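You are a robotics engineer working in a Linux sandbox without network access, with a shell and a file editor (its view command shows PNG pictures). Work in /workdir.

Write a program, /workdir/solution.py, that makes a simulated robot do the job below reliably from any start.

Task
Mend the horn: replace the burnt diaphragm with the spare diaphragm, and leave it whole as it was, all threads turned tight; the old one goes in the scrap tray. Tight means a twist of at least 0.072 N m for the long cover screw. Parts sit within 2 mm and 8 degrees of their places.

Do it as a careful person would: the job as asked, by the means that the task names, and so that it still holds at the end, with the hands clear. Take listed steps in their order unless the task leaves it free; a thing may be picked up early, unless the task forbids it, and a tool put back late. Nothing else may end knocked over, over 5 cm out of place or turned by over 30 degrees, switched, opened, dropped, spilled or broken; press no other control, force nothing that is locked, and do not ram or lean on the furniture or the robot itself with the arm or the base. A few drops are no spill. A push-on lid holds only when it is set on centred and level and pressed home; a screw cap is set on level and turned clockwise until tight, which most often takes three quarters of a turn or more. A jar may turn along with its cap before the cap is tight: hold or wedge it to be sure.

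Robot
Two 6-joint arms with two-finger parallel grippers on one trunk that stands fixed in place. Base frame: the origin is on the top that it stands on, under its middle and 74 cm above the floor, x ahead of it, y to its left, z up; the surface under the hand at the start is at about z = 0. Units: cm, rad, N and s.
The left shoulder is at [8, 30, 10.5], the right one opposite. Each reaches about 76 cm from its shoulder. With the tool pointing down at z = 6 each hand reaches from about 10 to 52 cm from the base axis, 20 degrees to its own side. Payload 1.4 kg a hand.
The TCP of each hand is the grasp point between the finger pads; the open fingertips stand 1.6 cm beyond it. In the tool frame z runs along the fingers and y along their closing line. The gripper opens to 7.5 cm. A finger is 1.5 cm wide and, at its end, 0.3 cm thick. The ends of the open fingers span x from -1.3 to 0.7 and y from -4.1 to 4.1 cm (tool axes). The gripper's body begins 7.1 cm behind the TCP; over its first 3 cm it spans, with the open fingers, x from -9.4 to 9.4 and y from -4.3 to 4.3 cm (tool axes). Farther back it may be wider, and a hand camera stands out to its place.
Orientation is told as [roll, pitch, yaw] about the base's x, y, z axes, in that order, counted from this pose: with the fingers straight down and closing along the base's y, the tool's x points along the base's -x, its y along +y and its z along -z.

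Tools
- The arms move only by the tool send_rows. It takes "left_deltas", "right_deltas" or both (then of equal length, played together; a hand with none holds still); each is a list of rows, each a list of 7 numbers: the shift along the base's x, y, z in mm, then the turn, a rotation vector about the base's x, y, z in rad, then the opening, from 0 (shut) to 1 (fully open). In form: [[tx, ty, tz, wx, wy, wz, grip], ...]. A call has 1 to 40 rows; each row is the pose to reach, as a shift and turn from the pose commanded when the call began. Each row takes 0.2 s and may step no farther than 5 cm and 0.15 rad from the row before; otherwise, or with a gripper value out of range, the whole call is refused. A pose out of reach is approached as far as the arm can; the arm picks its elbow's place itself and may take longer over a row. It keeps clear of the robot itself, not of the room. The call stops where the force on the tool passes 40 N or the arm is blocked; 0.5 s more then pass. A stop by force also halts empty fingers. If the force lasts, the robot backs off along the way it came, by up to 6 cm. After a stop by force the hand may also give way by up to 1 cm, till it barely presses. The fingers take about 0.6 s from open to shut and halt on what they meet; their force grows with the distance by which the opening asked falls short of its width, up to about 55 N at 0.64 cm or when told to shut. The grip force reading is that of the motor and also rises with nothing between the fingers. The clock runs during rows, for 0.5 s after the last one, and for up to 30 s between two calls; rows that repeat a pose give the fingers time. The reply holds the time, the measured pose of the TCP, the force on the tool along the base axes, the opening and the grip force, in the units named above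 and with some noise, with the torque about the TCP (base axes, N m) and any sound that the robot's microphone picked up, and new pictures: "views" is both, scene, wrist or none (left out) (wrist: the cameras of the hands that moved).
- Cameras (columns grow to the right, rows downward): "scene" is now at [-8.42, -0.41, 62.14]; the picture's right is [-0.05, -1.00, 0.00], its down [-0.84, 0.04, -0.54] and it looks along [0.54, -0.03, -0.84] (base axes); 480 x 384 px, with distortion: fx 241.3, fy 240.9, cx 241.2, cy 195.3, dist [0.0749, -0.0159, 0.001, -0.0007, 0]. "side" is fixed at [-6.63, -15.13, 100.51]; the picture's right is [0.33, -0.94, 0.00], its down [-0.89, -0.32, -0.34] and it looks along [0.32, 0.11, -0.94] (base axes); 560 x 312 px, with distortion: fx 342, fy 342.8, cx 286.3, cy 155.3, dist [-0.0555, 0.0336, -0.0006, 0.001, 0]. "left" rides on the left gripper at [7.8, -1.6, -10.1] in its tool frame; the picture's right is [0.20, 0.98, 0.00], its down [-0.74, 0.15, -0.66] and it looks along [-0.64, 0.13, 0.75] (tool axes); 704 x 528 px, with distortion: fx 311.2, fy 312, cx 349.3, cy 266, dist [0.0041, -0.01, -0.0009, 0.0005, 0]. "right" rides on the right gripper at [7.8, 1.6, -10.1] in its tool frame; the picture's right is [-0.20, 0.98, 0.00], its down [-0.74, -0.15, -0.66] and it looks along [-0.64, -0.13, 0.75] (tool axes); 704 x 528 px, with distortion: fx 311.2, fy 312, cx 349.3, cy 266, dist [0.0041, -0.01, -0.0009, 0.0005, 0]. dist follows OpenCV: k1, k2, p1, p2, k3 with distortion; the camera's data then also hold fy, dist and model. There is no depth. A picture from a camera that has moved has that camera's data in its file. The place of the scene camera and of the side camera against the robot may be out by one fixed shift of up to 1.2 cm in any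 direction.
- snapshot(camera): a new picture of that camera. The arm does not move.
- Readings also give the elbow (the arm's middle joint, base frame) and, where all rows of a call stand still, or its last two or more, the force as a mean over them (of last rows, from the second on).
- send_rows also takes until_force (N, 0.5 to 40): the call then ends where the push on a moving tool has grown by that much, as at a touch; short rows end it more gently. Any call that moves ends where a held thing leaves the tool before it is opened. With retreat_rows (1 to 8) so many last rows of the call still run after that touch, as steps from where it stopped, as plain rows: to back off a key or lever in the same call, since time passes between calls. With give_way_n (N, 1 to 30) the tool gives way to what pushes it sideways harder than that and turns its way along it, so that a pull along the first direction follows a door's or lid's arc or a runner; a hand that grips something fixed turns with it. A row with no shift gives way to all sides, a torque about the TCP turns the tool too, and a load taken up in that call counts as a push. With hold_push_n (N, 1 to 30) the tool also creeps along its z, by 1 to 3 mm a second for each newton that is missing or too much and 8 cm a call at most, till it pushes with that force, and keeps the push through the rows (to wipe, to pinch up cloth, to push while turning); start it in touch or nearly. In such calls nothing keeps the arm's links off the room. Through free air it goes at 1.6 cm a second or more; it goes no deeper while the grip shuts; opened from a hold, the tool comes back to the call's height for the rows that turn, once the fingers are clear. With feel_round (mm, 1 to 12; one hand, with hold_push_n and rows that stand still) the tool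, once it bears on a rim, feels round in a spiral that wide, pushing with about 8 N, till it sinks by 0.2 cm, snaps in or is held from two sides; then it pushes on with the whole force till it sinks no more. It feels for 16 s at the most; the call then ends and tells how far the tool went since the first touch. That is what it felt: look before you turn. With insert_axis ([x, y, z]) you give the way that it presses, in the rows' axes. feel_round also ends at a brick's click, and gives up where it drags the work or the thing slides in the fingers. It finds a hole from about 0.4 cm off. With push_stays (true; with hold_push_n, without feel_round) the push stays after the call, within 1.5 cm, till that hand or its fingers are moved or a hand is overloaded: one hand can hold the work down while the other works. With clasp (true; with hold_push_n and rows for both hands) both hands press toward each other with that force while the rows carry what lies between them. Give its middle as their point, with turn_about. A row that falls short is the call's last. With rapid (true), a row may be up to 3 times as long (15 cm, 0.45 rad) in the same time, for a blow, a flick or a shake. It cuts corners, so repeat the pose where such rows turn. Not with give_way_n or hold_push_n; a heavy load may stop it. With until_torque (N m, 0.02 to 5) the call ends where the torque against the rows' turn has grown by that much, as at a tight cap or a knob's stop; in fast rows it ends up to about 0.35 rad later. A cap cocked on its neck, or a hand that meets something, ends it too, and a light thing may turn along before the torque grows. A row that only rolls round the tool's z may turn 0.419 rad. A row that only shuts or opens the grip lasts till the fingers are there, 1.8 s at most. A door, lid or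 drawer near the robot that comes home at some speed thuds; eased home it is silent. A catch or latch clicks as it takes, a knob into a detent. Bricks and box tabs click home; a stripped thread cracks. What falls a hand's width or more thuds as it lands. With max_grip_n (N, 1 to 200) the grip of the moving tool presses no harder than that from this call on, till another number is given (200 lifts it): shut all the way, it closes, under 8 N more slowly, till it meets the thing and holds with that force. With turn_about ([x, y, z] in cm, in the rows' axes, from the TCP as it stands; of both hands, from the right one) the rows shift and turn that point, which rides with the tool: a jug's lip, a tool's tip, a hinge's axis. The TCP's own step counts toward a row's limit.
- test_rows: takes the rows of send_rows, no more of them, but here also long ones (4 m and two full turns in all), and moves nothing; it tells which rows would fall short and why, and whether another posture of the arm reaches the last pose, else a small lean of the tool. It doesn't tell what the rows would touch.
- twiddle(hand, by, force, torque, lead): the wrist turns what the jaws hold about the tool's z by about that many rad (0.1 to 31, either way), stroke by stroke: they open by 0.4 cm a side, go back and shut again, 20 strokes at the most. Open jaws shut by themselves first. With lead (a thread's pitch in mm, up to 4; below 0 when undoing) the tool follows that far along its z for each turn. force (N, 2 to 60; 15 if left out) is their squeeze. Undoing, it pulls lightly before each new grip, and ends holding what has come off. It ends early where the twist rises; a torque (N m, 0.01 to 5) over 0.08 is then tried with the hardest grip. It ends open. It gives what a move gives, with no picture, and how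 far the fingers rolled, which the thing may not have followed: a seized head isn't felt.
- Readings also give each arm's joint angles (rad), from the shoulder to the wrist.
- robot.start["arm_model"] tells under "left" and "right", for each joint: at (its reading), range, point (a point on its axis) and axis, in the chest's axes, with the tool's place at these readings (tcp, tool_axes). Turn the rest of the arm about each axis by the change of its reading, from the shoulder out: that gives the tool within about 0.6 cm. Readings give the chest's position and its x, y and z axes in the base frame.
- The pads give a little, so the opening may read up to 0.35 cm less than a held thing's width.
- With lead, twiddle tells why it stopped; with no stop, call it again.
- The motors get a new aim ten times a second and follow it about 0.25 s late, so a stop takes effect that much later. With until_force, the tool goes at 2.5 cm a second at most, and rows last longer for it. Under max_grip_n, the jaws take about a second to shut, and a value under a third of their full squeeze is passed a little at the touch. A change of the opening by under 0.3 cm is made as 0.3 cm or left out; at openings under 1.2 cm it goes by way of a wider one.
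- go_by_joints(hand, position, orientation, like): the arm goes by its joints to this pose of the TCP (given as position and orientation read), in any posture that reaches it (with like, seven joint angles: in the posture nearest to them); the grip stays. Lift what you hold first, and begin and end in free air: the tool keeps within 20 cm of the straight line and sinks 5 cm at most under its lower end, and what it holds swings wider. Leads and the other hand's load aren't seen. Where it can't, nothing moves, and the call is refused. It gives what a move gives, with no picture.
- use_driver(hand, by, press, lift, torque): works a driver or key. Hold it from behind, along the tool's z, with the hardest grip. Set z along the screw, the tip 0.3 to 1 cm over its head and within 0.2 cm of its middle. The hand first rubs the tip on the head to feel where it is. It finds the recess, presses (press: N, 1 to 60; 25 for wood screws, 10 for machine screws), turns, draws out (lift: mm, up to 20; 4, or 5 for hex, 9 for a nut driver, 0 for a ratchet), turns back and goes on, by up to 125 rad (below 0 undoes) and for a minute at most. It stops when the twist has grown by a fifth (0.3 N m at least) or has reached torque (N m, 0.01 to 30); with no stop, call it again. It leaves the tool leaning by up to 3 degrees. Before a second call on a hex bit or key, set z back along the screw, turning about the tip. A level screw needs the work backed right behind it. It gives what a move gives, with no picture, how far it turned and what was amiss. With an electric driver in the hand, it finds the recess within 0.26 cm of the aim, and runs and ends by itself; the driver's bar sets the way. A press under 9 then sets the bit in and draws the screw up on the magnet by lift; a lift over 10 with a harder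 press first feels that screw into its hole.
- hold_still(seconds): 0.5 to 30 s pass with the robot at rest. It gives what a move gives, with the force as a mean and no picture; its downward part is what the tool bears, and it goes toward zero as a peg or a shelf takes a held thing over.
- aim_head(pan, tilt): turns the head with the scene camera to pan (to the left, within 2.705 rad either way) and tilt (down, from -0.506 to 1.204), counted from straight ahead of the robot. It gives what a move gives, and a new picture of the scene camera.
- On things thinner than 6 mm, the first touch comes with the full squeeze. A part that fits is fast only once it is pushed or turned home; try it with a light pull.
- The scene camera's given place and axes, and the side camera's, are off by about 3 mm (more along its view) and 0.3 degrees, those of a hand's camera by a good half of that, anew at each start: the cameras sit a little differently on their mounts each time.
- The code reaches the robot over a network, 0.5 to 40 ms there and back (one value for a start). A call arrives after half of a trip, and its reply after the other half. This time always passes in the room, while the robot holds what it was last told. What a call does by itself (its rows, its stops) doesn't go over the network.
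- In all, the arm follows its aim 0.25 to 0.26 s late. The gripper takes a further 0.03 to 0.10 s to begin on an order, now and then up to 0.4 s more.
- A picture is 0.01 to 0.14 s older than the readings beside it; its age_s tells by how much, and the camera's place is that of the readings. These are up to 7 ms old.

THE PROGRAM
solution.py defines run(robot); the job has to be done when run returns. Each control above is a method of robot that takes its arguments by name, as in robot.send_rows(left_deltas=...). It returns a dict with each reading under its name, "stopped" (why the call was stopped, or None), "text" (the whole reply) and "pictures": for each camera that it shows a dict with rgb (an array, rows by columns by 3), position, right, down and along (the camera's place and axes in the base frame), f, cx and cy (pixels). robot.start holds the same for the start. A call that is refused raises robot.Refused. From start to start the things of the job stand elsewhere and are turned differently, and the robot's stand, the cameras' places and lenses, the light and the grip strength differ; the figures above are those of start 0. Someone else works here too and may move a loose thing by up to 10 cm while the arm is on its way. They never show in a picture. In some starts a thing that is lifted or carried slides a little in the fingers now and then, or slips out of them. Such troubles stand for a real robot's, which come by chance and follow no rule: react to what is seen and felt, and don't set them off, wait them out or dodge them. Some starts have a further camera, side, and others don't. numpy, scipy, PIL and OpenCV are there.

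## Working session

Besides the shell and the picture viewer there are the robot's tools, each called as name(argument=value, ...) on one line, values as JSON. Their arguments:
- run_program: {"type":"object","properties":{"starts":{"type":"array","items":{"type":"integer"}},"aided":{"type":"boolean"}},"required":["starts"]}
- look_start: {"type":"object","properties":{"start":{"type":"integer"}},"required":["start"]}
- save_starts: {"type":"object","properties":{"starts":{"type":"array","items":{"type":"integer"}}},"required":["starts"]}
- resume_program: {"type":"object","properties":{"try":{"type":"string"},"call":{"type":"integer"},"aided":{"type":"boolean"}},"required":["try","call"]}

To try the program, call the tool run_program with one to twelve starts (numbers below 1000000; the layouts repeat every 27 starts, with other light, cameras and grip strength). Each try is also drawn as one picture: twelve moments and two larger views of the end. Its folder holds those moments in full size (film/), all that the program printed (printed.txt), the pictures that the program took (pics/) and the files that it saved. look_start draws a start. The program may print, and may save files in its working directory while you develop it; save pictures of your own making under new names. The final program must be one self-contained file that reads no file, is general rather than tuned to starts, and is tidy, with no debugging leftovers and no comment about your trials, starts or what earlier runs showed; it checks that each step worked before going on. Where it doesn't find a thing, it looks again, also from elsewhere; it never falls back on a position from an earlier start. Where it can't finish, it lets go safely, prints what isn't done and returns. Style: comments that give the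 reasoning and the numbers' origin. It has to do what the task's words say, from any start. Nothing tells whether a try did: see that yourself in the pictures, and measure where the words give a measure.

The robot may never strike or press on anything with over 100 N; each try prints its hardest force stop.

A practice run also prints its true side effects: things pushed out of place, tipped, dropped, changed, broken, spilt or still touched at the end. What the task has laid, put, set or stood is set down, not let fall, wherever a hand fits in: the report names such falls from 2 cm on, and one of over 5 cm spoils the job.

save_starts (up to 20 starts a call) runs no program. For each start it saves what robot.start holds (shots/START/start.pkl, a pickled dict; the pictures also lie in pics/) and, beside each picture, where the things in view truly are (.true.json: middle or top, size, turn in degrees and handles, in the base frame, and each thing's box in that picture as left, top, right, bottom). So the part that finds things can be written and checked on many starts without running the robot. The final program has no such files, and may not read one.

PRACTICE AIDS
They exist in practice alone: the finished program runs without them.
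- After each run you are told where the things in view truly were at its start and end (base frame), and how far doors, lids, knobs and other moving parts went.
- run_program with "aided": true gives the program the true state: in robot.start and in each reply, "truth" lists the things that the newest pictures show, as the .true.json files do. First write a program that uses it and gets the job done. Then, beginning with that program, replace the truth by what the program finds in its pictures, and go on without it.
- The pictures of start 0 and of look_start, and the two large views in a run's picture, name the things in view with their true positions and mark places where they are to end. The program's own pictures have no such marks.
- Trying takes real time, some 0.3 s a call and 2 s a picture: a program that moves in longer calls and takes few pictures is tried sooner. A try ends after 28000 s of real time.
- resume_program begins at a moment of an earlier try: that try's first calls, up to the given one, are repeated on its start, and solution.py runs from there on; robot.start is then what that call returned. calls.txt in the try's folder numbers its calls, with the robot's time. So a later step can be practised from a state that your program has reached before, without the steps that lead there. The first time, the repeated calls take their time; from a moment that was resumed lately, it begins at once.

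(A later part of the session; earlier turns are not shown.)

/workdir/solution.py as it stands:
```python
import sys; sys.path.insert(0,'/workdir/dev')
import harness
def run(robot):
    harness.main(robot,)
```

```bash
cd /workdir; cat src/f_parts.py
```

```text
# ---------------------------------------------------------------- handling the horn's parts

# seat: height of its underside in the horn. grip: height of the pinch on it; the fingers end 0.85 cm
# lower, just above what lies beneath. hover: height over the seat at which it touches nothing yet.
# The weights (N) are reckoned from how far the wrist gives under each.
Part = collections.namedtuple('Part', 'seat grip width opening squeeze hover weight')
DIAPHRAGM = Part(PLATE, 1.37, 5.4, 7.5, 15, .7, .1)
PARTS = {'cover': Part(PLATE, 3.45, 3.9, 5.4, 20, 1.05, .9), 'ring': Part(9., 1.1, 5.4, 7.5, 15, .5, .3),
         'burnt diaphragm': DIAPHRAGM, 'spare diaphragm': DIAPHRAGM}
SLIDE = np.array([.12, .02, .12, .01, .03, .01])    # how far a part may slide in the fingers (tool axes)

# A way to hold a part: the arm, and the pose of its hand in the part's axes.
Grip = collections.namedtuple('Grip', 'arm pose')


class Fitter(Bench):
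    """Moves parts between the horn and the table."""

    def __init__(self, robot):
        super().__init__(robot)
        self.failed = []    # (arm, pose of its hand) of each grip that went wrong
        self.blocked = []   # the spots where a part could not be lowered to the table

    def seat_of(self, part):
        return self.horn.pose @ shift(z=PARTS[part.name].seat)

    def cramped(self, place):
        """Whether a place is so near an arm's foot that the robot's guard may refuse a grip there."""
        return min(arm.range_of(place) for arm in self.arms) < 21

    def opening(self, part, place):
        return PARTS[part.name].width + 1 if self.cramped(place) else PARTS[part.name].opening

    def space(self, part, grip, place):
        """The room round the open hand at a part in that place, and on its way down; -1 if it is out of reach."""
        arm, pose = grip.arm, place @ grip.pose
        if abs(wrap(heading_of(pose) - arm.bearing(pose[:3, 3]))) > 1.8:
            return -1
        low = arm.reach(pose)
        high = None if low is None else arm.solve(shift(z=4) @ pose, low)
        if high is None:
            return -1
        hand = hand_spheres(arm.mirror, self.opening(part, place), False)
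        return self.room(arm, np.linspace(low, high, 3), hand, [part, *self.making_way(arm)]).min()

    def grips(self, part, options, place, needed=.7):
        """The grips (arm, heading, tilt) of options for which there is room with the part in that place.

        The roomiest come first, but those like one that has failed come last.
        """
        def failures(grip):
            return sum(arm is grip.arm and np.linalg.norm(gap(place @ grip.pose, pose) * np.repeat([1, 10], 3)) < 3
                       for arm, pose in self.failed)

        grips = [Grip(arm, hand_pose(PARTS[part.name].grip * UP, heading, tilt) @ shift(*-PINCH))
                 for arm, heading, tilt in options]
        rated = [(min(self.space(part, grip, place), 2), grip) for grip in grips]
        rated.sort(key=lambda pair: 5 * failures(pair[1]) - pair[0])
        return [grip for space, grip in rated if space > needed]

    def permitted(self, part, grips):
        """Those of the grips that the robot's guard allows where the part lies."""
        if not self.cramped(part.pose):
            return grips
        for arm in self.arms:
            self.stand_back(arm)
            if not arm.held:
                arm.grip(self.opening(part, part.pose))
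        return [grip for grip in grips if grip.arm.permits(part.pose @ grip.pose)]

    def horn_heading(self):
        """The left hand's heading at the horn: straight from its arm, but well off the diaphragm's tabs."""
        return np.clip(self.left.bearing(self.horn.pose[:3, 3]) - yaw_of(self.horn.pose), -1.3, -.9)

    def horn_grips(self, part, place, needed=.7):
        """The left hand's grips on a part in that place that also serve at the horn."""
        # Leaning more reaches farther, but brings the hand's camera within 1.5 cm of the table.
        lean = np.interp(self.left.range_of(self.horn.pose), (52, 57), (.6, .76))
        options = [(self.left, self.horn_heading() + swing, lean) for swing in (0, -.1, .1, -.2, .2)]
        return [grip for grip in self.grips(part, options, place, needed)
                if self.left.reach(shift(z=5) @ self.seat_of(part) @ grip.pose) is not None]

    def any_grips(self, part, arms):
        """The grips by which a part can be lifted from where it lies."""
        if part.holder is self.horn:
            return self.horn_grips(part, part.pose)
        # Closing within 40 degrees of the line of a diaphragm's tabs would meet the tabs.
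        headings = [a for a in np.radians(range(0, 360, 15)) if part not in self.diaphragms or abs(np.sin(a)) > .64]
        options = []
        for arm, tilt in itertools.product(arms, (.3, .1, .6, .75, -.2, -.4)):
            ahead = arm.bearing(part.pose[:3, 3]) - yaw_of(part.pose)
            options += [(arm, heading, tilt) for heading in sorted(headings, key=lambda a: abs(wrap(a - ahead)))]
        return self.permitted(part, self.grips(part, options, part.pose))

    def spots(self, part):
        """Free places on the table in easy reach of the left hand, the roomier and nearer first."""
        foot = self.left.points[0] * [1, 1, 0]
        spots = np.array([foot + radius * np.array([np.cos(a), np.sin(a), 0])
                          for radius in range(26, 47, 4) for a in np.arange(-1.5, .9, .1)])
        gaps = [self.left_end - spots[:, 1], *(solid.distance(spots) for solid in FIXTURES + self.blocked)]
        for thing in self.known(part):
            gaps += [solid.distance(apply(inv(thing.pose), spots)) for solid in thing.solids]
            if thing is self.tray or thing.name in PARTS and thing.holder is None:
                # The hand's camera needs the 14 cm before each thing that the hand has yet to visit.
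                toward = (foot - thing.pose[:3, 3]) / np.linalg.norm(foot - thing.pose[:3, 3])
                gaps.append(cdist(spots, thing.pose[:3, 3] + np.outer([6, 10, 14], toward)).min(1) - 2.5)
        free = np.min(gaps, 0) - abs(part.corners[:, :2]).max()
        cost = .1 * np.linalg.norm(spots - part.pose[:3, 3], axis=1) - np.minimum(free, 4)
        usable = (free > 1.5) & (spots[:, 0] < self.back - 6)
        return [spots[k] for k in np.argsort(cost) if usable[k] and not self.cramped(upright(spots[k]))]

    def waiting_place(self, part, grips):
        """One of the grips, and a place for a part from which the left hand can later put it into the horn.

        If no single move turns it far enough, this gives one that turns it part of the way.
        """
        spots = self.spots(part)[:40]
        for needed, turns in ((1.9, (0, .35, -.35, .7, -.7)), (1.1, (0, .35, -.35, .7, -.7, 1.4, -1.4, 2.1, -2.1))):
            for turn, spot in itertools.product(turns, spots):
                place = upright(spot, self.left.bearing(spot) - self.horn_heading() + turn)
                if abs(turn) > 1 or self.horn_grips(part, place, needed):
                    for grip in grips:
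                        if self.space(part, grip, place) > needed:
                            return grip, place
        raise GiveUp(f'there is no room to move the {part.name}')

    def approach(self, part, grip):
        """Bring the open fingers round a part, looking on the way; False if that doesn't come off."""
        arm = grip.arm
        self.stand_back(arm.other)
        self.travel(arm, arm.above(part.pose @ grip.pose, 5))
        arm.grip(self.opening(part, part.pose))
        for rise in (2, .2, None):
            if part not in self.see(arm, *self.sights(part)):
                return False
            if rise is not None:
                arm.go(arm.above(part.pose @ grip.pose, rise), pace=.8)
        arm.settle(part.pose @ grip.pose, (.15, .15, .1), .025)
        return np.linalg.norm(gap(arm.pose, part.pose @ grip.pose)[:3]) < .5

    def sights(self, part):
        return [self.horn, part] if part.holder is self.horn else [part]

    def pick(self, part, grip):
        """Take a part and lift it clear; False if it wasn't where expected or wasn't caught."""
        arm, size, holder, opening = grip.arm, PARTS[part.name], part.holder, self.opening(part, part.pose)
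        if self.approach(part, grip):
            arm.grip(0, max_grip_n=size.squeeze)
            if abs(arm.width - size.width) < .35:
                self.take(arm, part)
                arm.forces['weight'] = (part.local[:3, 3], size.weight * UP)
                if part is not self.cover or holder is None or self.cover_comes_free():
                    arm.dip(3)
                    self.check_load(arm, *[holder] * bool(holder))
                    return True
                arm.dip(size.seat - part.pose[2, 3])
                part.hand_to(holder)
                arm.let_go(opening)
                arm.dip(3)
                raise HeldDown('a screw holds the cover down')
            arm.grip(opening)
        self.failed.append((arm, part.pose @ grip.pose))
        arm.dip(3)
        arm.grip(7.5)
        return False

    def cover_comes_free(self):
        """Lift the cover a little. If a screw holds, it stays down, tilts, or drags the light horn along."""
        before = self.horn.pose
        if self.left.dip(1.6) > .7 or not self.check_load(self.left, self.horn):
            return False
        lift = gap(self.seat_of(self.cover), self.cover.pose)
        return lift[2] > .8 and np.linalg.norm(lift[3:5]) < .15 and np.linalg.norm(gap(before, self.horn.pose)[:3]) < .5

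    def take(self, arm, thing):
        """The fingers have closed on a thing, which moves it a little."""
        arm.held, arm.held_width = thing, arm.width
        thing.hand_to(arm)
        thing.loosen([.1, .1, .05, .02, .02, .03])

    def check_load(self, arm, *others):
        """Look how the held part sits in the fingers now; gives those of the others that were seen."""
        view, part = self.picture(arm), arm.held
        part.loosen(SLIDE, arm.pose @ shift(*PINCH))
        self.fit(view, arm, part)
        return [thing for thing in others if self.fit(view, arm, thing)]

    def set_down(self, arm, place):
        """Stand the held part on the table or in the tray; False, and still held, if it doesn't come down."""
        part = arm.held
        self.travel(arm, arm.above(place @ inv(part.local), 4.5))
        self.check_load(arm)
        arm.go(arm.above(place @ inv(part.local), 1.2))
        # Aiming 2.5 mm too low makes sure of the touch and presses with a newton or two.
        if arm.dip(place[2, 3] - part.pose[2, 3] - .25) > 1:
            self.blocked.append(Drum('table', 2, (0, 1), place[:2, 3]))
            arm.dip(3.5)
            return False
        part.put(upright([*part.pose[:2, 3], place[2, 3]], yaw_of(part.pose)), FLAT + [.4, .4, 0, 0, 0, .03])
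        arm.let_go(self.opening(part, place))
        arm.dip(3.5)
        self.see(arm, part)
        arm.grip(7.5)
        return True

    def sits(self, part):
        """Whether a part is within 1.6 mm of its seat, level to 2 degrees and turned by less than 5.

        The task allows 2 mm and 8 degrees; the rest is left for the camera's error.
        """
        miss = gap(self.seat_of(part), part.pose)
        turn = 0 if part is self.ring else abs(miss[5])
        return np.linalg.norm(miss[:3]) < .16 and np.linalg.norm(miss[3:5]) < .035 and turn < .09

    def hover(self, part, rise):
        """The left hand's pose that has a part that far over its seat: the cover level, the others ready to dip."""
        seated = self.seat_of(part) @ inv(part.local)
        if part is self.cover:
            return shift(z=rise) @ seated
        # As the wrist gives, a dip ends about 0.8 mm farther out than it is aimed.
        short = rot(heading_of(seated) * UP) @ [-.08, 0, 0]
        return self.left.above(shift(*short) @ seated, rise, part.local[:3, 3])

    def line_up(self, part):
        """Bring the held part just over its seat; False if the horn is lost from sight on the way."""
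        arm, low = self.left, PARTS[part.name].hover
        self.travel(arm, self.hover(part, 5))
        # On the way down the hand overshoots by 3 mm, and by as much again with its first correction.
        for rise in (2.8, low + (.65 if part is self.cover else .3), None):
            if not self.check_load(arm, self.horn):
                return False
            if rise is not None:
                arm.go(self.hover(part, rise), pace=.8)
        # The cover's screws find their holes from 3 mm off; the other parts stay where they are put.
        near = .1 if part is self.cover else .06
        for _ in range(4):
            arm.settle(self.hover(part, low), (near, near, 2 * near), .012, part.local[:3, 3])
            if len(self.see(arm, self.horn, part)) < 2:
                return False
            miss = np.linalg.norm((part.pose - self.hover(part, low) @ part.local)[:2, 3])
            if miss < 1.5 * near:
                break
        return miss < 2.5 * near

    def seat(self, part):
        """Set the held part into the horn and let go; True if it then sits in its place."""
        arm, size = self.left, PARTS[part.name]
        for _ in range(3):
            if self.line_up(part):
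                break
            arm.dip(size.seat + 5 - part.pose[2, 3])
            self.inspect(self.horn, arm)
        else:
            raise GiveUp(f'the {part.name} could not be lined up with the horn')
        # The cover's screws hang 5 mm out of it. If it is held while they enter their threads, they are
        # wrenched aside and jam. So it is let go with their tips just over the holes, and they guide it home.
        if part is not self.cover:
            arm.dip(size.seat - part.pose[2, 3] - .05, part.local[:3, 3])
        part.put(upright(size.seat * UP, yaw_of(inv(self.horn.pose) @ part.pose)), np.repeat([.15, .03], 3), self.horn)
        arm.let_go(size.opening)
        arm.dip(3)
        seen = self.see(arm, self.horn, part)
        arm.grip(7.5)
        return len(seen) == 2 and self.sits(part)

    def nearest_arms(self, part):
        return sorted((arm for arm in self.arms if not arm.held), key=lambda arm: arm.range_of(part.pose))

    def persist(self, part, attempt):
        """Repeat an attempt at a part till it works, finding the part anew each time."""
        for _ in range(7):
            if part.holder is None:
                self.inspect(part, *self.nearest_arms(part))
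            try:
                if attempt(part):
                    return
            except Dropped as trouble:
                print(f'{trouble}; looking for it')
                self.recover(part)
            if part.holder is self.horn:
                self.inspect(self.horn, self.left)
        raise GiveUp(f'the {part.name} could not be moved')

    def recover(self, part):
        """A part has fallen: it is looked for under the hand, all over the table, and in the horn."""
        arm, part.last_seen, fell = part.holder, part.pose, inv(self.horn.pose) @ part.pose
        part.put(upright([*part.pose[:2, 3], 0], yaw_of(part.pose)), ASLANT + [2, 2, 0, 0, 0, .3])
        arm.let_go(7.5)
        arm.dip(3)
        try:
            self.inspect(part, *self.nearest_arms(part))
        except GiveUp:
            lead = part.pose
            if not self.find_in_horn(part, fell):
                part.put(lead, ASLANT + [2, 2, 0, 0, 0, .3])
                raise

    def find_in_horn(self, part, fell):
        """Whether a part that fell from that pose over the horn is seen in its seat or near it."""
        for share in (0, .5, 1):
            place = upright([*share * fell[:2, 3].clip(-4, 4), PARTS[part.name].seat], yaw_of(fell))
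            part.put(place, ASLANT + [.7, .7, 0, 0, 0, .2], self.horn)
            self.inspect(self.horn, self.left)
            # The ring's outline also fits the diaphragm, but then comes out far lower than its seat.
            if self.see(self.left, part) and part.local[2, 3] > PARTS[part.name].seat - .25:
                return True
        return False

    def park_part(self, part):
        """Move a part to where it can wait for the left hand."""
        grip, place = self.waiting_place(part, self.any_grips(part, self.nearest_arms(part)))
        if not self.pick(part, grip):
            return False
        while not self.set_down(grip.arm, place):
            place = self.waiting_place(part, [grip])[1]
        return True

    def make_ready(self, part):
        """True if the left hand can take a part the right way round for the horn; else it is moved."""
        if not self.cramped(part.pose) and self.horn_grips(part, part.pose, 1):
            return True
        self.park_part(part)
        return False

    def in_tray(self, part):
        return abs(gap(self.tray.pose, part.pose)[:2]).max() < 4.5

    def scrap(self, part):
        """Lay a part in the middle of the scrap tray."""
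        self.inspect(self.tray, self.left)
        grips = self.any_grips(part, [self.left])
        if not grips:
            # It may have slipped into the tray and lie too near a wall for the fingers.
            return self.in_tray(part)
        if not self.pick(part, grips[0]):
            return False
        for _ in range(3):
            self.inspect(self.tray, self.left)
            floor = apply(self.tray.pose, .4 * UP)
            places = [upright(floor, self.left.bearing(floor) - heading_of(grips[0].pose) + turn)
                      for turn in (0, .3, -.3, .6, -.6)]
            if self.set_down(self.left, max(places, key=lambda place: min(self.space(part, grips[0], place), 1.3))):
                return self.in_tray(part)
        raise GiveUp(f'the {part.name} does not come down into the tray')

    def install(self, part):
        """Put a part into the horn."""
        if part.holder is None and not self.make_ready(part):
            return False
        grips = self.horn_grips(part, part.pose)
        return bool(grips) and self.pick(part, grips[0]) and self.seat(part)
```

```bash
cd /workdir; cat src/g_job.py src/h_run.py
```

```text
# ---------------------------------------------------------------- the driver and the job

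# The hand holds the driver upright by its body, leaning by 55 degrees so as to reach high enough.
HOLD = hand_pose([.5, 0, 15.8], 0, np.radians(55))
WEIGHT = 3.1                # of the driver, from the wrist's force reading
TIGHT, LOOSE = 10.7, 11.1   # the height of a screw's head in either state
RECESS = .3                 # how far the tip sinks into a head


class Job(Fitter):
    """The steps of the repair. The right hand works the driver while the left hand's camera watches."""

    def __init__(self, robot):
        super().__init__(robot)
        self.stood = None       # the driver's pose in the block before it was taken
        self.mouth = None       # the right arm's readings, the hold and the block's pose as the tip left the hole
        self.anchor = None      # the right arm's readings as the tip came to rest in a screw

    def upright_at(self, tip, yaw):
        """The right hand's pose that has the driver upright with its tip there."""
        return upright(tip, yaw) @ inv(self.driver.local)

    def holster_yaw(self, height):
        """The driver's turn with its tip at that height in the block: up high the hand can't turn far."""
        bearing = self.right.bearing(self.hole())
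        swing = wrap(yaw_of(self.block.pose @ self.stood) - bearing)
        return bearing + np.interp(height, (1.4, 7), (swing, np.clip(swing, -.35, .35)))

    def hole(self):
        return apply(self.block.pose, STAND)

    def before_driver(self, back):
        """The hand drawn back that far from its hold, and raised to keep its camera off the arm's shoulder."""
        return self.driver.pose @ shift(x=-back, z=.55 * back) @ HOLD

    def take_driver(self):
        arm, driver = self.right, self.driver
        for _ in range(3):
            self.inspect(self.block, arm)
            self.travel(arm, self.before_driver(7))
            for back in (3.5, 0, None):
                if driver not in self.see(arm, self.block, driver):
                    break
                if back is not None:
                    arm.go(self.before_driver(back))
            else:
                arm.settle(driver.pose @ HOLD, (.15, .15, .15), .02)
                arm.grip(0, max_grip_n=200)
                if abs(arm.width - 4.16) < .3:
                    break
                arm.grip(7.5)
            arm.go(self.before_driver(7))
        else:
            raise GiveUp('the driver could not be gripped')
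        self.stood = driver.local
        self.take(arm, driver)
        self.see(arm, driver, self.block)
        place = driver.pose[:2, 3]
        arm.forces['weight'] = (apply(driver.local, 15.5 * UP), WEIGHT * UP)
        for height in (2, 4, 6.3, 9.5):
            arm.go(self.upright_at([*place, height], self.holster_yaw(height)), pace=1)
            if height == 6.3:
                self.mouth = arm.q, driver.local, self.block.pose
        self.see(arm, driver)

    def over_screw(self, k, height, offset=(0, 0)):
        tip = apply(self.horn.pose, [*BOLTS[k] + offset, height])
        return self.upright_at(tip, self.right.bearing(tip))

    def tip_from(self, k):
        """Where the driver's tip is: sideways from screw k, and over the table."""
        return apply(inv(self.horn.pose), self.driver.pose[:3, 3]) - [*BOLTS[k], 0]

    def watchpoints(self, k):
        """Two readings of the left arm, the nearer first, that show screw k from well apart."""
        middle, points = apply(self.horn.pose, [*BOLTS[k] / 2, 0]), []
        for swings in ((.35, .2, 0), (-.7, -.55, -.4)):
            for back, swing in itertools.product((14, 17), swings):
                facing = upright(middle, self.left.bearing(middle) + swing)
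                q = self.left.reach(facing @ hand_pose([-back, 0, 17], 0, np.pi / 4))
                if q is not None and self.room(self.left, [q])[0] > 3:
                    points.append(q)
                    break
        if not points:
            raise GiveUp('the left hand has no room to watch the driver')
        return sorted(points, key=lambda q: abs(q - self.left.q).max())

    def watch(self):
        """Refine the horn's and the driver's poses by the left hand's camera; False if either is missed."""
        view = self.picture(self.left)
        return self.fit(view, self.left, self.horn) and self.fit(view, self.left, self.driver)

    def press(self, *forces):
        """Bear down with each force in turn, by aims that lead the anchor by the joints' give."""
        arm, aims = self.right, []
        for force in forces:
            arm.forces['press'] = (self.driver.local[:3, 3], -force * UP)
            aims.append(self.anchor + arm.trim + arm.strain(self.anchor))
        arm.send(aims)
        # The friction takes a varying part of the force, and so the give varies.
        arm.loosen(.0015)

    def aim_driver(self, k, height, offset):
        """Bring the tip to that height over screw k; False if the horn or the driver isn't seen."""
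        arm = self.right
        self.travel(arm, self.over_screw(k, 12.8))
        self.driver.loosen([.1, .02, .1, .003, .015, .003], arm.pose @ shift(*PINCH))
        self.see(arm, self.driver)
        for number, q in enumerate(self.watchpoints(k)):
            self.travel(self.left, q)
            if not self.watch():
                return False
            if number == 0:
                arm.go(self.over_screw(k, height + .2, offset), pace=.8)
        for _ in range(3):
            arm.settle(self.over_screw(k, height, offset), (.05, .05, .25), .025, self.driver.local[:3, 3])
            if not self.watch():
                return False
            if np.linalg.norm(self.tip_from(k)[:2] - offset) < .08:
                break
        return True

    def on_screw(self, k, within, low, high):
        """Whether the tip is seen within that distance of screw k, in a head that stands between those heights."""
        seen, tip = self.watch(), self.tip_from(k)
        return seen and np.linalg.norm(tip[:2]) < within and low < tip[2] + RECESS < high

    def run_motor(self, forces):
        """Bear down till the clutch clicks; True if it did, None if the tip slipped off."""
        start = self.driver.pose[:3, 3]
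        for force in forces:
            self.press(force, force)
            if 'click' in self.right.reply['text']:
                return True
            if np.linalg.norm((self.driver.pose[:3, 3] - start) * [1, 1, .5]) > .8:
                return None
        return False

    def sink_tip(self, k):
        """Lower the tip into screw k and lean on it lightly."""
        self.right.dip(TIGHT - RECESS - .05 - self.tip_from(k)[2], self.driver.local[:3, 3])
        self.anchor = self.right.q
        self.press(2, 4, 4)

    def run_driver(self, k, tighten):
        """Run the motor with the tip in screw k; True if the screw is then seen tight, or loose."""
        # The motor starts at about 8 N and needs some 4 s for the screw's 4 mm of thread. Going in,
        # the screw draws away from the tip, and the harder push also keeps the horn from turning along.
        clicked = self.run_motor((7, 10, 13, *([17] * 12 if tighten else [15] * 5)))
        if clicked:
            # The clutch lets go at about 0.2 N m. That twist stays in the wrist and would jam the tip.
            self.anchor = self.anchor + 1.6 * (self.right.q - self.anchor) * [0, 0, 0, 0, 1, 1]
        self.press(13, 10, 7, 5, 5)
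        # The push shifts the screw and the cover by their play, about a millimetre each.
        head = TIGHT if tighten else LOOSE
        return clicked is tighten and self.on_screw(k, .45, head - .2, head + .2)

    def draw_tip(self, k):
        """Ease off and lift the tip out of screw k, with a light tug if it sticks."""
        self.press(3, 0, 0)
        for _ in range(3):
            if self.right.dip(12.3 - self.tip_from(k)[2], self.driver.local[:3, 3]) < .7:
                break
            self.anchor = self.right.q
            self.press(-1, -2, 0, 0)

    def drive(self, k, tighten):
        """Run screw k in till it is tight, or out till it is free."""
        top, offset = LOOSE if tighten else TIGHT, np.zeros(2)
        for _ in range(9):
            if not self.aim_driver(k, LOOSE + .35, offset):
                self.park_driver()
                self.inspect(self.horn, self.left)
                continue
            self.sink_tip(k)
            # Till the bit has turned into the cross, it may stand nearly as high as the head.
            landed = self.on_screw(k, .25, TIGHT - .25, top + RECESS - .05)
            # The tip strays much the same way each time it comes down, so the next aim allows for that.
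            offset = np.clip(.6 * (offset - self.tip_from(k)[:2]), -.2, .2)
            done = landed and self.run_driver(k, tighten)
            self.draw_tip(k)
            if done:
                return
            top = LOOSE
        raise GiveUp(f'screw {k + 1} could not be turned')

    def drive_all(self, tighten):
        self.inspect(self.horn, self.left)
        self.travel(self.left, self.watchpoints(0)[0])
        for k in (2, 0, 1):
            self.drive(k, tighten)
        self.park_driver()

    def park_driver(self):
        self.travel(self.right, self.upright_at([25, -33, 14], -.15))

    def drives_in(self):
        """Whether the way bar's green end is pushed in, which leaves the red end standing out."""
        view = self.picture(self.right)
        label, shares = labels(view), []
        for colour, side in (('green', 1), ('red', -1)):
            end = [[-.4, side * y, BAR + z] for y in (2.35, 2.55, 2.75) for z in (-.25, 0, .25)]
            u, v = view.pixel(apply(inv(view.pose) @ self.driver.pose, end)).round().astype(int).T
            shares.append(np.mean(label[v.clip(0, len(label) - 1), u] == list(MATERIALS).index(colour)))
        return shares[1] > shares[0]

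    def reverse_driver(self):
        """Push the way bar's green end in with the shut fingers of the left hand."""
        left, driver = self.left, self.driver

        def poke(y):
            return driver.pose @ hand_pose([0, y, BAR - .1], -np.pi / 2, 1.3) @ shift(z=-1.9)

        # Here, above everything on the table, the bar points at the left arm and both arms have room.
        self.stand_back(left)
        self.travel(self.right, self.upright_at([26, -14, 15], .45))
        for _ in range(4):
            self.see(self.right, driver)
            if self.drives_in():
                break
            self.travel(left, poke(12))
            left.grip(7.5)
            self.see(left, driver)
            left.grip(0, max_grip_n=20)
            left.go(poke(5))
            self.see(left, driver)
            left.settle(poke(4), (.15, .15, .15), .04, 1.9 * UP)
            # The soft arms give by about 2 cm before the bar snaps over.
            away = poke(12)
            for pose in [poke(y) for y in np.arange(3.2, -.5, -.6)]:
                left.go(pose, pace=.5)
                if 'click' in left.reply['text']:
                    break
            left.go(away)
            left.trim[:] = 0
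        else:
            raise GiveUp('the driver could not be set to drive in')
        left.grip(7.5)
        self.park_driver()

    def return_driver(self):
        """Stand the driver in its hole again, feeling for the hole with the tip."""
        arm, driver = self.right, self.driver
        self.inspect(self.block, arm)
        self.see(arm, driver)
        # Going back to the readings at which the tip left the hole cancels the arm's errors.
        q, local, block = self.mouth
        moved = np.linalg.norm(self.hole() - apply(block, STAND)) > 1
        place = (self.hole() if moved else apply(arm.truly(q)[0], local[:3, 3]))[:2]
        self.travel(arm, self.upright_at([*place, 9.5], self.holster_yaw(9.5)))
        # The hole takes a tip that is 3 mm off, so tries 4 mm apart leave no gaps.
        tip = driver.local[:3, 3]
        for offset in [(0, 0), *circle(.4, 6), *circle(.8, 12)]:
            entry = self.upright_at([*place + offset, 6.8], self.holster_yaw(7))
            arm.settle(arm.above(entry, .9, tip), (.1, .1, .25), .025, tip)
            arm.dip(5.6 - driver.pose[2, 3], tip)
            if driver.pose[2, 3] < 6.2:
                break
            arm.dip(7.8 - driver.pose[2, 3], tip)
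        else:
            raise GiveUp('the hole in the tool block was not found')
        place = driver.pose[:2, 3]
        for height in (4, 2.5, 1.4):
            arm.go(self.upright_at([*place, height], self.holster_yaw(height)), pace=.8)
        # A push on the tip starts the motor, so it is let go just short of the hole's bottom.
        arm.dip(STAND[2] + .2 - driver.pose[2, 3], tip)
        if driver.pose[2, 3] > 2:
            raise GiveUp('the driver does not go down into its hole')
        away = self.before_driver(7)
        driver.hand_to(self.block)
        arm.let_go(7.5)
        arm.go(away)

    def handle(self, part, attempt):
        """Persist at a part; if the left hand alone can't get at it, the right one parts with the driver to help."""
        try:
            self.persist(part, attempt)
        except GiveUp:
            if part.holder is not None:
                raise
            self.return_driver()
            self.persist(part, attempt)
            self.take_driver()
            self.park_driver()

    def open_horn(self):
        for part in (self.ring, self.burnt):
            part.put(shift(z=PARTS[part.name].seat), [.1, .1, .02, .003, .003, .03], self.horn)
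        for _ in range(2):
            with contextlib.suppress(HeldDown):
                return self.handle(self.cover, self.park_part)
            self.drive_all(False)
        self.handle(self.cover, self.park_part)

    def close_horn(self):
        # Only in its place do the screws drop into their threads, so a cover that they hold needs no second try.
        with contextlib.suppress(HeldDown):
            self.handle(self.cover, self.install)

    def put_down(self, arm):
        """Lay what a hand holds on a free spot of the table; the driver is laid on its side."""
        thing = arm.held
        rest = frame(rot([0, 1.5, 0]), 2.5 * UP) @ shift(z=-16) if thing is self.driver else np.eye(4)
        for spot, turn in itertools.product(self.spots(self.ring), (0, .8, -.8, 1.5, -1.5)):
            place = upright(spot, arm.bearing(spot) - heading_of(inv(thing.local)) + turn) @ rest
            q = arm.reach(shift(z=3) @ place @ inv(thing.local))
            if q is not None and self.room(arm, [q])[0] > 2:
                self.travel(arm, q)
                arm.dip(-3.3)
                break
        thing.hand_to(None)
        arm.let_go(7.5)
        arm.dip(5)

    def free_hand(self, arm):
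        if arm.held is self.driver:
            with contextlib.suppress(GiveUp):
                self.return_driver()
        if arm.held:
            self.put_down(arm)

    def clear_hands(self):
        for arm in self.arms:
            self.travel(arm, arm.folded(0))

    def steps(self):
        return [
            ('find the things', self.survey),
            ('lay the spare diaphragm ready', lambda: self.persist(self.spare, self.make_ready)),
            ('take the driver', self.take_driver),
            ('undo the cover screws', lambda: self.drive_all(False)),
            ('take off the cover', self.open_horn),
            ('take out the ring', lambda: self.handle(self.ring, self.park_part)),
            ('lay the burnt diaphragm in the scrap tray', lambda: self.handle(self.burnt, self.scrap)),
            ('put in the spare diaphragm', lambda: self.handle(self.spare, self.install)),
            ('put in the ring', lambda: self.handle(self.ring, self.install)),
            ('put on the cover', self.close_horn),
            ('set the driver to drive in', self.reverse_driver),
            ('tighten the cover screws', lambda: self.drive_all(True)),
            ('put the driver back', self.return_driver),
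            ('take the hands away', self.clear_hands)]


def run(robot):
    job = Job(robot)
    steps = job.steps()
    for number, (_, step) in enumerate(steps):
        try:
            step()
        except (GiveUp, robot.Refused, np.linalg.LinAlgError) as trouble:
            print(f'Stopped: {trouble}. Not done:', '; '.join(name for name, _ in steps[number:]))
            break
    else:
        return
    for arm in job.arms:
        with contextlib.suppress(GiveUp, robot.Refused):
            job.free_hand(arm)
            job.travel(arm, arm.folded(0))
```

```bash
cd /workdir; ls runs | tail -15; ls dev; cat dev/mk.sh dev/lb.sh dev/lg.sh; ls runs/064_start64 | head -50
```

```text
062_start7
062_start8
063_start42
064_start48
064_start55
064_start56
064_start57
064_start58
064_start59
064_start60
064_start63
064_start64
064_start65
064_start72
064_start77
__pycache__
base.py
build.py
c3.sh
cal0.pkl
cam.py
dry.py
dry2.py
dryall.sh
e1.py
e2.py
e3.py
e4.py
ed.py
ex.py
exj.py
exp_c2.py
exp_c3.py
exp_cov.py
exp_drop.py
exp_giveup.py
exp_ring.py
fing.py
finger0.pkl
fit.py
harness.py
kin.py
lastp.py
lb.sh
lg.sh
lib.py
lugs.py
mk.sh
mont.py
o1.txt
o2.txt
raw.py
rg.py
rg2.py
rg3.py
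rg4.py
rg_ref.pkl
sd.py
seatstat.py
sh.py
steps.py
t1.py
t10.py
t11.py
t12.py
t13.py
t14.py
t15.py
t16.py
t17.py
t18.py
t19.py
t2.py
t20.py
t21.py
t22.py
t23.py
t24.py
t25.py
t3.py
t30.py
t31.py
t32.py
t33.py
t34.py
t35.py
t36.py
t37.py
t4.py
t40.py
t41.py
t5.py
t50.py
t51.py
t52.py
t53.py
t6.py
t60.py
t61.py
t62.py
t7.py
t70.py
t8.py
t9.py
tight.py
ts.py
tt.py
# usage: mk.sh [args of main]
cat > /workdir/solution.py <<EE
import sys; sys.path.insert(0,'/workdir/dev')
import harness
def run(robot):
    harness.main(robot,$1)
EE
# usage: lb.sh RUN pattern before after : brief log round the first match
f=/workdir/runs/$1/log.txt; n=$(grep -n -E -- "$2" $f | sed -n "${5:-1}p" | cut -d: -f1)
sed -n "$((n-$3)),$((n+$4))p" $f | sed 's/ sd \[[^]]*\]//; s/  */ /g; s/ F \[[^]]*\]//; s/diaphragm/d/; s/step //; s/ mm yaw/ y/; s/\[ /[/g; s/\. \]/]/g' | cut -c1-${W:-150}
# usage: lg.sh RUN [from-step] [to-step]  brief log
f=/workdir/runs/$1/log.txt; [ -f $f ] || f=/workdir/runs/$1/printed.txt
sed -n "/=== STEP ${2:-0} /,/=== STEP ${3:-99} /p" $f | cut -c1-${W:-170}
calls.txt
film
film.png
fits
log.txt
pics
printed.txt
s0.pkl
s1.pkl
s2.pkl
s3.pkl
s4.pkl
s5.pkl
s6.pkl
s7.pkl
s8.pkl
sends.jsonl
solution.py
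```

```bash
cd /workdir; cat dev/harness.py 2>/dev/null | head -220
```

```text
from lib import *
import functools,traceback
TN={'horn':('speaker horn',0),'cover':('blue driver cover',0),'ring':('ring',0),'burnt diaphragm':('burnt diaphragm',0),'spare diaphragm':('spare diaphragm',0),
    'driver':('electric cross screwdriver shaft',0),'tool block':('tool block',0),'scrap tray':('scrap tray',0),'pad':('pink',0),'screw block':('screw block',0),'bottle':('spirit',0)}
class Rec:
    def __init__(s,r,n=0): s.r=r; s.start=r.start; s.Refused=r.Refused; s.last=dict(r.start); s.n=n; s.pic={}
    def __getattr__(s,k):
        if k.startswith('__') or k=='r': raise AttributeError(k)
        f=getattr(s.r,k)
        def g(**kw):
            o=f(**kw); s.last={**s.last,**o}; s.n+=1
            for c,p in (o.get('pictures') or {}).items(): s.pic=dict(n=s.n,k=s.pic.get('k',-1)+1,cam=c,meta={k:v for k,v in p.items() if k!='rgb'})
            if o.get('stopped'): print('   !! STOPPED',s.n,k,o['stopped'])
            for l in o['text'].split('\n'):
                if k!='test_rows' and l.strip() and not l.startswith(('left_','right_','left joints','right joints','chest','head','t:','picture')): print('   ##',s.n,l[:250])
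            return o
        return g
def true_of(L,name):
    for t in L.get('truth') or []:
        if TN[name][0] in t['name'] and not(name=='ring' and 'ring' not in t['name'].split()): return t
def err(job,t):
    x=true_of(job.robot.last,t.name)
    if not x or not t.found: return ''
    P=t.pose
    if t.name=='driver': return 'ERR %s mm tilt %s'%(((P[:3,3]-x['pivot'])*10).round(1),((P[:2,2]-x['axis'][:2])*57).round(1))
    mid={'horn':(0,0,4.15),'cover':(.44,0,2),'ring':(0,0,.45),'tool block':(0,0,3.5),'scrap tray':(0,0,1.5),'pad':(0,0,.4),'screw block':(0,0,1.3),'bottle':(0,0,4.1)}.get(t.name,(0,0,.8))
    return 'ERR %s mm yaw %.0f tilt %s'%(((apply(P,mid)-x['centre'])*10).round(1),np.degrees(wrap(yaw_of(P)-np.radians(x['yaw']+(0 if t.name=='tool block' else 90)))),x.get('tilt'))
_Fit=Fit; LAST=[]
import lib
class SpyFit(_Fit):
    def __init__(s,view,solids,guess,doubt,others=(),start=None):
        _Fit.__init__(s,view,solids,guess,doubt,others,start); s.args=(guess,doubt); LAST.append(s)
lib.Fit=SpyFit
DEPTH=[0]
def short(x):
    if isinstance(x,Arm): return x.side
    if isinstance(x,Thing): return x.name
    if isinstance(x,np.ndarray): return str((x[:3,3] if x.shape==(4,4) else x).round(2))
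    if isinstance(x,(float,np.floating)): return '%.2f'%x
    if isinstance(x,Grip): return '%s h%.2f t%.2f'%(x.arm.side,heading_of(x.pose),np.arctan2(x.pose[:2,2]@[np.cos(heading_of(x.pose)),np.sin(heading_of(x.pose))],-x.pose[2,2]))
    if isinstance(x,list) and len(x)>4: return '[%d]'%len(x)
    if isinstance(x,(list,tuple)): return '('+','.join(short(y) for y in x)+')'
    if isinstance(x,View): return 'view'
    return str(x)[:40]
def traced(cls,name,result=False):
    f=getattr(cls,name)
    @functools.wraps(f)
    def g(s,*a,**k):
        tag=(s.side+'.' if isinstance(s,Arm) else '')+name+'('+', '.join(short(x) for x in a)+')'
        if not result: print(' '*DEPTH[0]+'>',tag,'#%d t%.0f'%(s.robot.n,s.robot.last['t']),flush=True)
        DEPTH[0]+=1; n0=s.robot.n
        try: r=f(s,*a,**k)
        finally: DEPTH[0]-=1
        if result:
            x=''
            if isinstance(s,Arm): x='at %s w %.2f F %s calls %d'%(s.pose[:3,3],s.width,s.reply[s.side+'_ft_force'],s.robot.n-n0)
            if name=='on_screw': x=s.tip_from(a[0])
            if name=='sits': x=(gap(s.seat_of(a[0]),a[0].pose)*[10,10,10,57,57,57]).round(1)
            if name=='cover_comes_free': x=(gap(s.seat_of(s.cover),s.cover.pose)*[10,10,10,57,57,57]).round(1)
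            if name=='search' and r: x='%s yaw %.0f %s'%(a[1].pose[:3,3],np.degrees(yaw_of(a[1].pose)),err(s,a[1]))
            print(' '*DEPTH[0]+'=',tag,short(r),x)
        elif r is not None and name not in('overview',): print(' '*DEPTH[0]+'<',name,short(r))
        return r
    setattr(cls,name,g)
for n in ('overview','hunt','inspect','pick','set_down','seat','recover','park_part','scrap','install','aim_driver','sink_tip','run_driver','line_up','drive','stand_back'):
    if n!='stand_back': traced(Job,n)
for n in ('search','waiting_place','drives_in','on_screw','cover_comes_free','sits'): traced(Job,n,True)
for n in ('settle','dip','grip'): traced(Arm,n,True)
_fit=Job.fit
def fit(job,view,arm,thing,*a,**k):
    cam=inv(arm.pose@arm.mount); poses={t.name:cam@t.pose for t in job.known()}
    if k.get('again'): print(' '*DEPTH[0]+'TURN again')
    LAST.clear(); r=_fit(job,view,arm,thing,*a,**k)
    if not LAST: return r
    F=LAST[0]; guess,doubt=F.args; wide=0; n=job.robot.pic['n']
    for j,W in enumerate(LAST[1:]):
        if W.sound() and W.count>1.2*F.count+3: F=W; wide=2 if W.prior[5,5]-doubt[5,5]>.009 else 1
    print(' '*DEPTH[0]+('.' if r else 'X')+' wM'[wide],n,arm.side[0],thing.name,'%.2f/%d'%(F.share,F.count),'step',(gap(guess,F.pose)*[10,10,10,57,57,57]).round(1),'sd',(np.sqrt(np.diag(doubt))*[10,10,10,57,57,57]).round(1),err(job,thing))
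    os.makedirs('fits',exist_ok=True); tag='fits/%03d_%s%s'%(n,thing.name.split()[0],'b' if a else '')
    cv2.imwrite(tag+'.jpg',draw(view,F,sc=2,pad=40))
    pickle.dump(dict(pic=job.robot.pic,hidden=np.packbits(view.hidden),guess=guess,doubt=doubt,poses=poses,name=thing.name,ok=r,cam=inv(cam),fit=F.pose,truth=job.robot.last.get('truth'),width=arm.width,mount=arm.mount),open(tag+'.pkl','wb'))
    LAST.clear(); return r
Job.fit=fit
_press=Job.press
def press(job,*F):
    _press(job,*F); L=job.robot.last
    print(' '*DEPTH[0]+'p',F,'tip',min((job.tip_from(k) for k in range(3)),key=lambda v:abs(v[:2]).sum()),'F',L['right_ft_force'],L['right_ft_torque'])
Job.press=press
_send=Arm.send
def send(a,aims,**o):
    q0,a0,s0=a.q.copy(),a.aim.copy(),a.slack[0]
    try: return _send(a,aims,**o)
    finally:
        with open('sends.jsonl','a') as f: f.write(json.dumps(dict(n=a.robot.n,side=a.side,q0=q0.tolist(),a0=a0.tolist(),aims=np.array(aims).tolist(),q=a.q.tolist(),slack=a.slack[0],err=a.errors.tolist(),trim=a.trim.tolist(),strain=a.strain(a.q).tolist(),t=a.reply['t'],F=a.reply[a.side+'_ft_force'],w=a.width))+'\n')
Arm.send=send
def save(job,name):
    r=job.robot; job.robot=None; keep=[a.reply for a in job.arms]
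    for a in job.arms: a.robot=None; a.reply={k:v for k,v in a.reply.items() if k!='pictures'}
    pickle.dump((job,r.n),open(name,'wb')); job.robot=r
    for a,k in zip(job.arms,keep): a.robot=r; a.reply=k
def load(robot,path):
    job,n=pickle.load(open(path,'rb')); job.robot=Rec(robot,n)
    for a in job.arms: a.robot=job.robot
    for k,v in (('failed',[]),('blocked',[]),('left_end',job.horn.pose[1,3]+61.5)):
        if not hasattr(job,k): setattr(job,k,v)
    for t in job.things.values():
        t.solids=MODELS[t.name]
        if not hasattr(t,'last_seen'): t.last_seen=t.pose if t.found else None
    job.left.other,job.right.other=job.right,job.left
    return job
def main(robot,*a,**k):
    out=sys.stdout
    with open('log.txt','w',buffering=1) as f, contextlib.redirect_stdout(f): job=main_(robot,*a,**k)
    L=open('log.txt').read().split('\n'); c=collections.Counter(l.strip()[:2] for l in L)
    for l in L:
        if l.startswith(('FAILED','=== DONE','[')) or 'STOPPED' in l or 'slipped' in l: print(l[:200])
    print('X',c['X '],'M',c['.M'],'pick False',sum('< pick False' in l for l in L),'seat False',sum('< seat False' in l for l in L),'sink',sum('> sink_tip' in l for l in L),'run_driver',sum('> run_driver' in l for l in L),'hunt',sum('> hunt' in l for l in L))
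def main_(robot,state=None,first=0,last=99):
    job=load(robot,state) if state else Job(Rec(robot)); t0=time.time()
    steps=job.steps()
    for k,(name,step) in enumerate(steps):
        if k<first: continue
        save(job,'s%d.pkl'%k); print('=== STEP',k,name,'call',job.robot.n,'t',job.robot.last['t'],'real %.0f'%(time.time()-t0),flush=True)
        if k==1: print('[end] %.1f'%(job.left_end-job.horn.pose[1,3]-62))
        if k>last: return job
        try: step()
        except Exception as e:
            print('FAILED',name,repr(e)); print(''.join(traceback.format_tb(e.__traceback__)[-6:]) if not isinstance(e,GiveUp) else [f.name for f in traceback.extract_tb(e.__traceback__) if f.name!='g']); return job
    print('=== DONE call',job.robot.n,'t',job.robot.last['t'],'real %.0f'%(time.time()-t0))
    return job
def load_fit(path):
    d=pickle.load(open(path,'rb')); run=os.path.dirname(os.path.dirname(path)); p=d['pic']
    k=p['k'] if 'k' in p else sorted({int(os.path.basename(x)[:3]) for x in glob.glob(run+'/fits/*.pkl')}).index(p['n'])
    f=sorted((x for x in glob.glob(run+'/pics/*.png') if not os.path.basename(x).startswith('000')),key=lambda x:int(os.path.basename(x).split('_')[0]))[k]
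    v=View({**p['meta'],'rgb':cv2.imread(f)[:,:,::-1]}); v.hidden=np.unpackbits(d['hidden']).reshape(v.hidden.shape)>0; v.pose=d['cam']; d['others']=[(MODELS[n],T) for n,T in d['poses'].items() if n!=d['name']]
    return v,d
```

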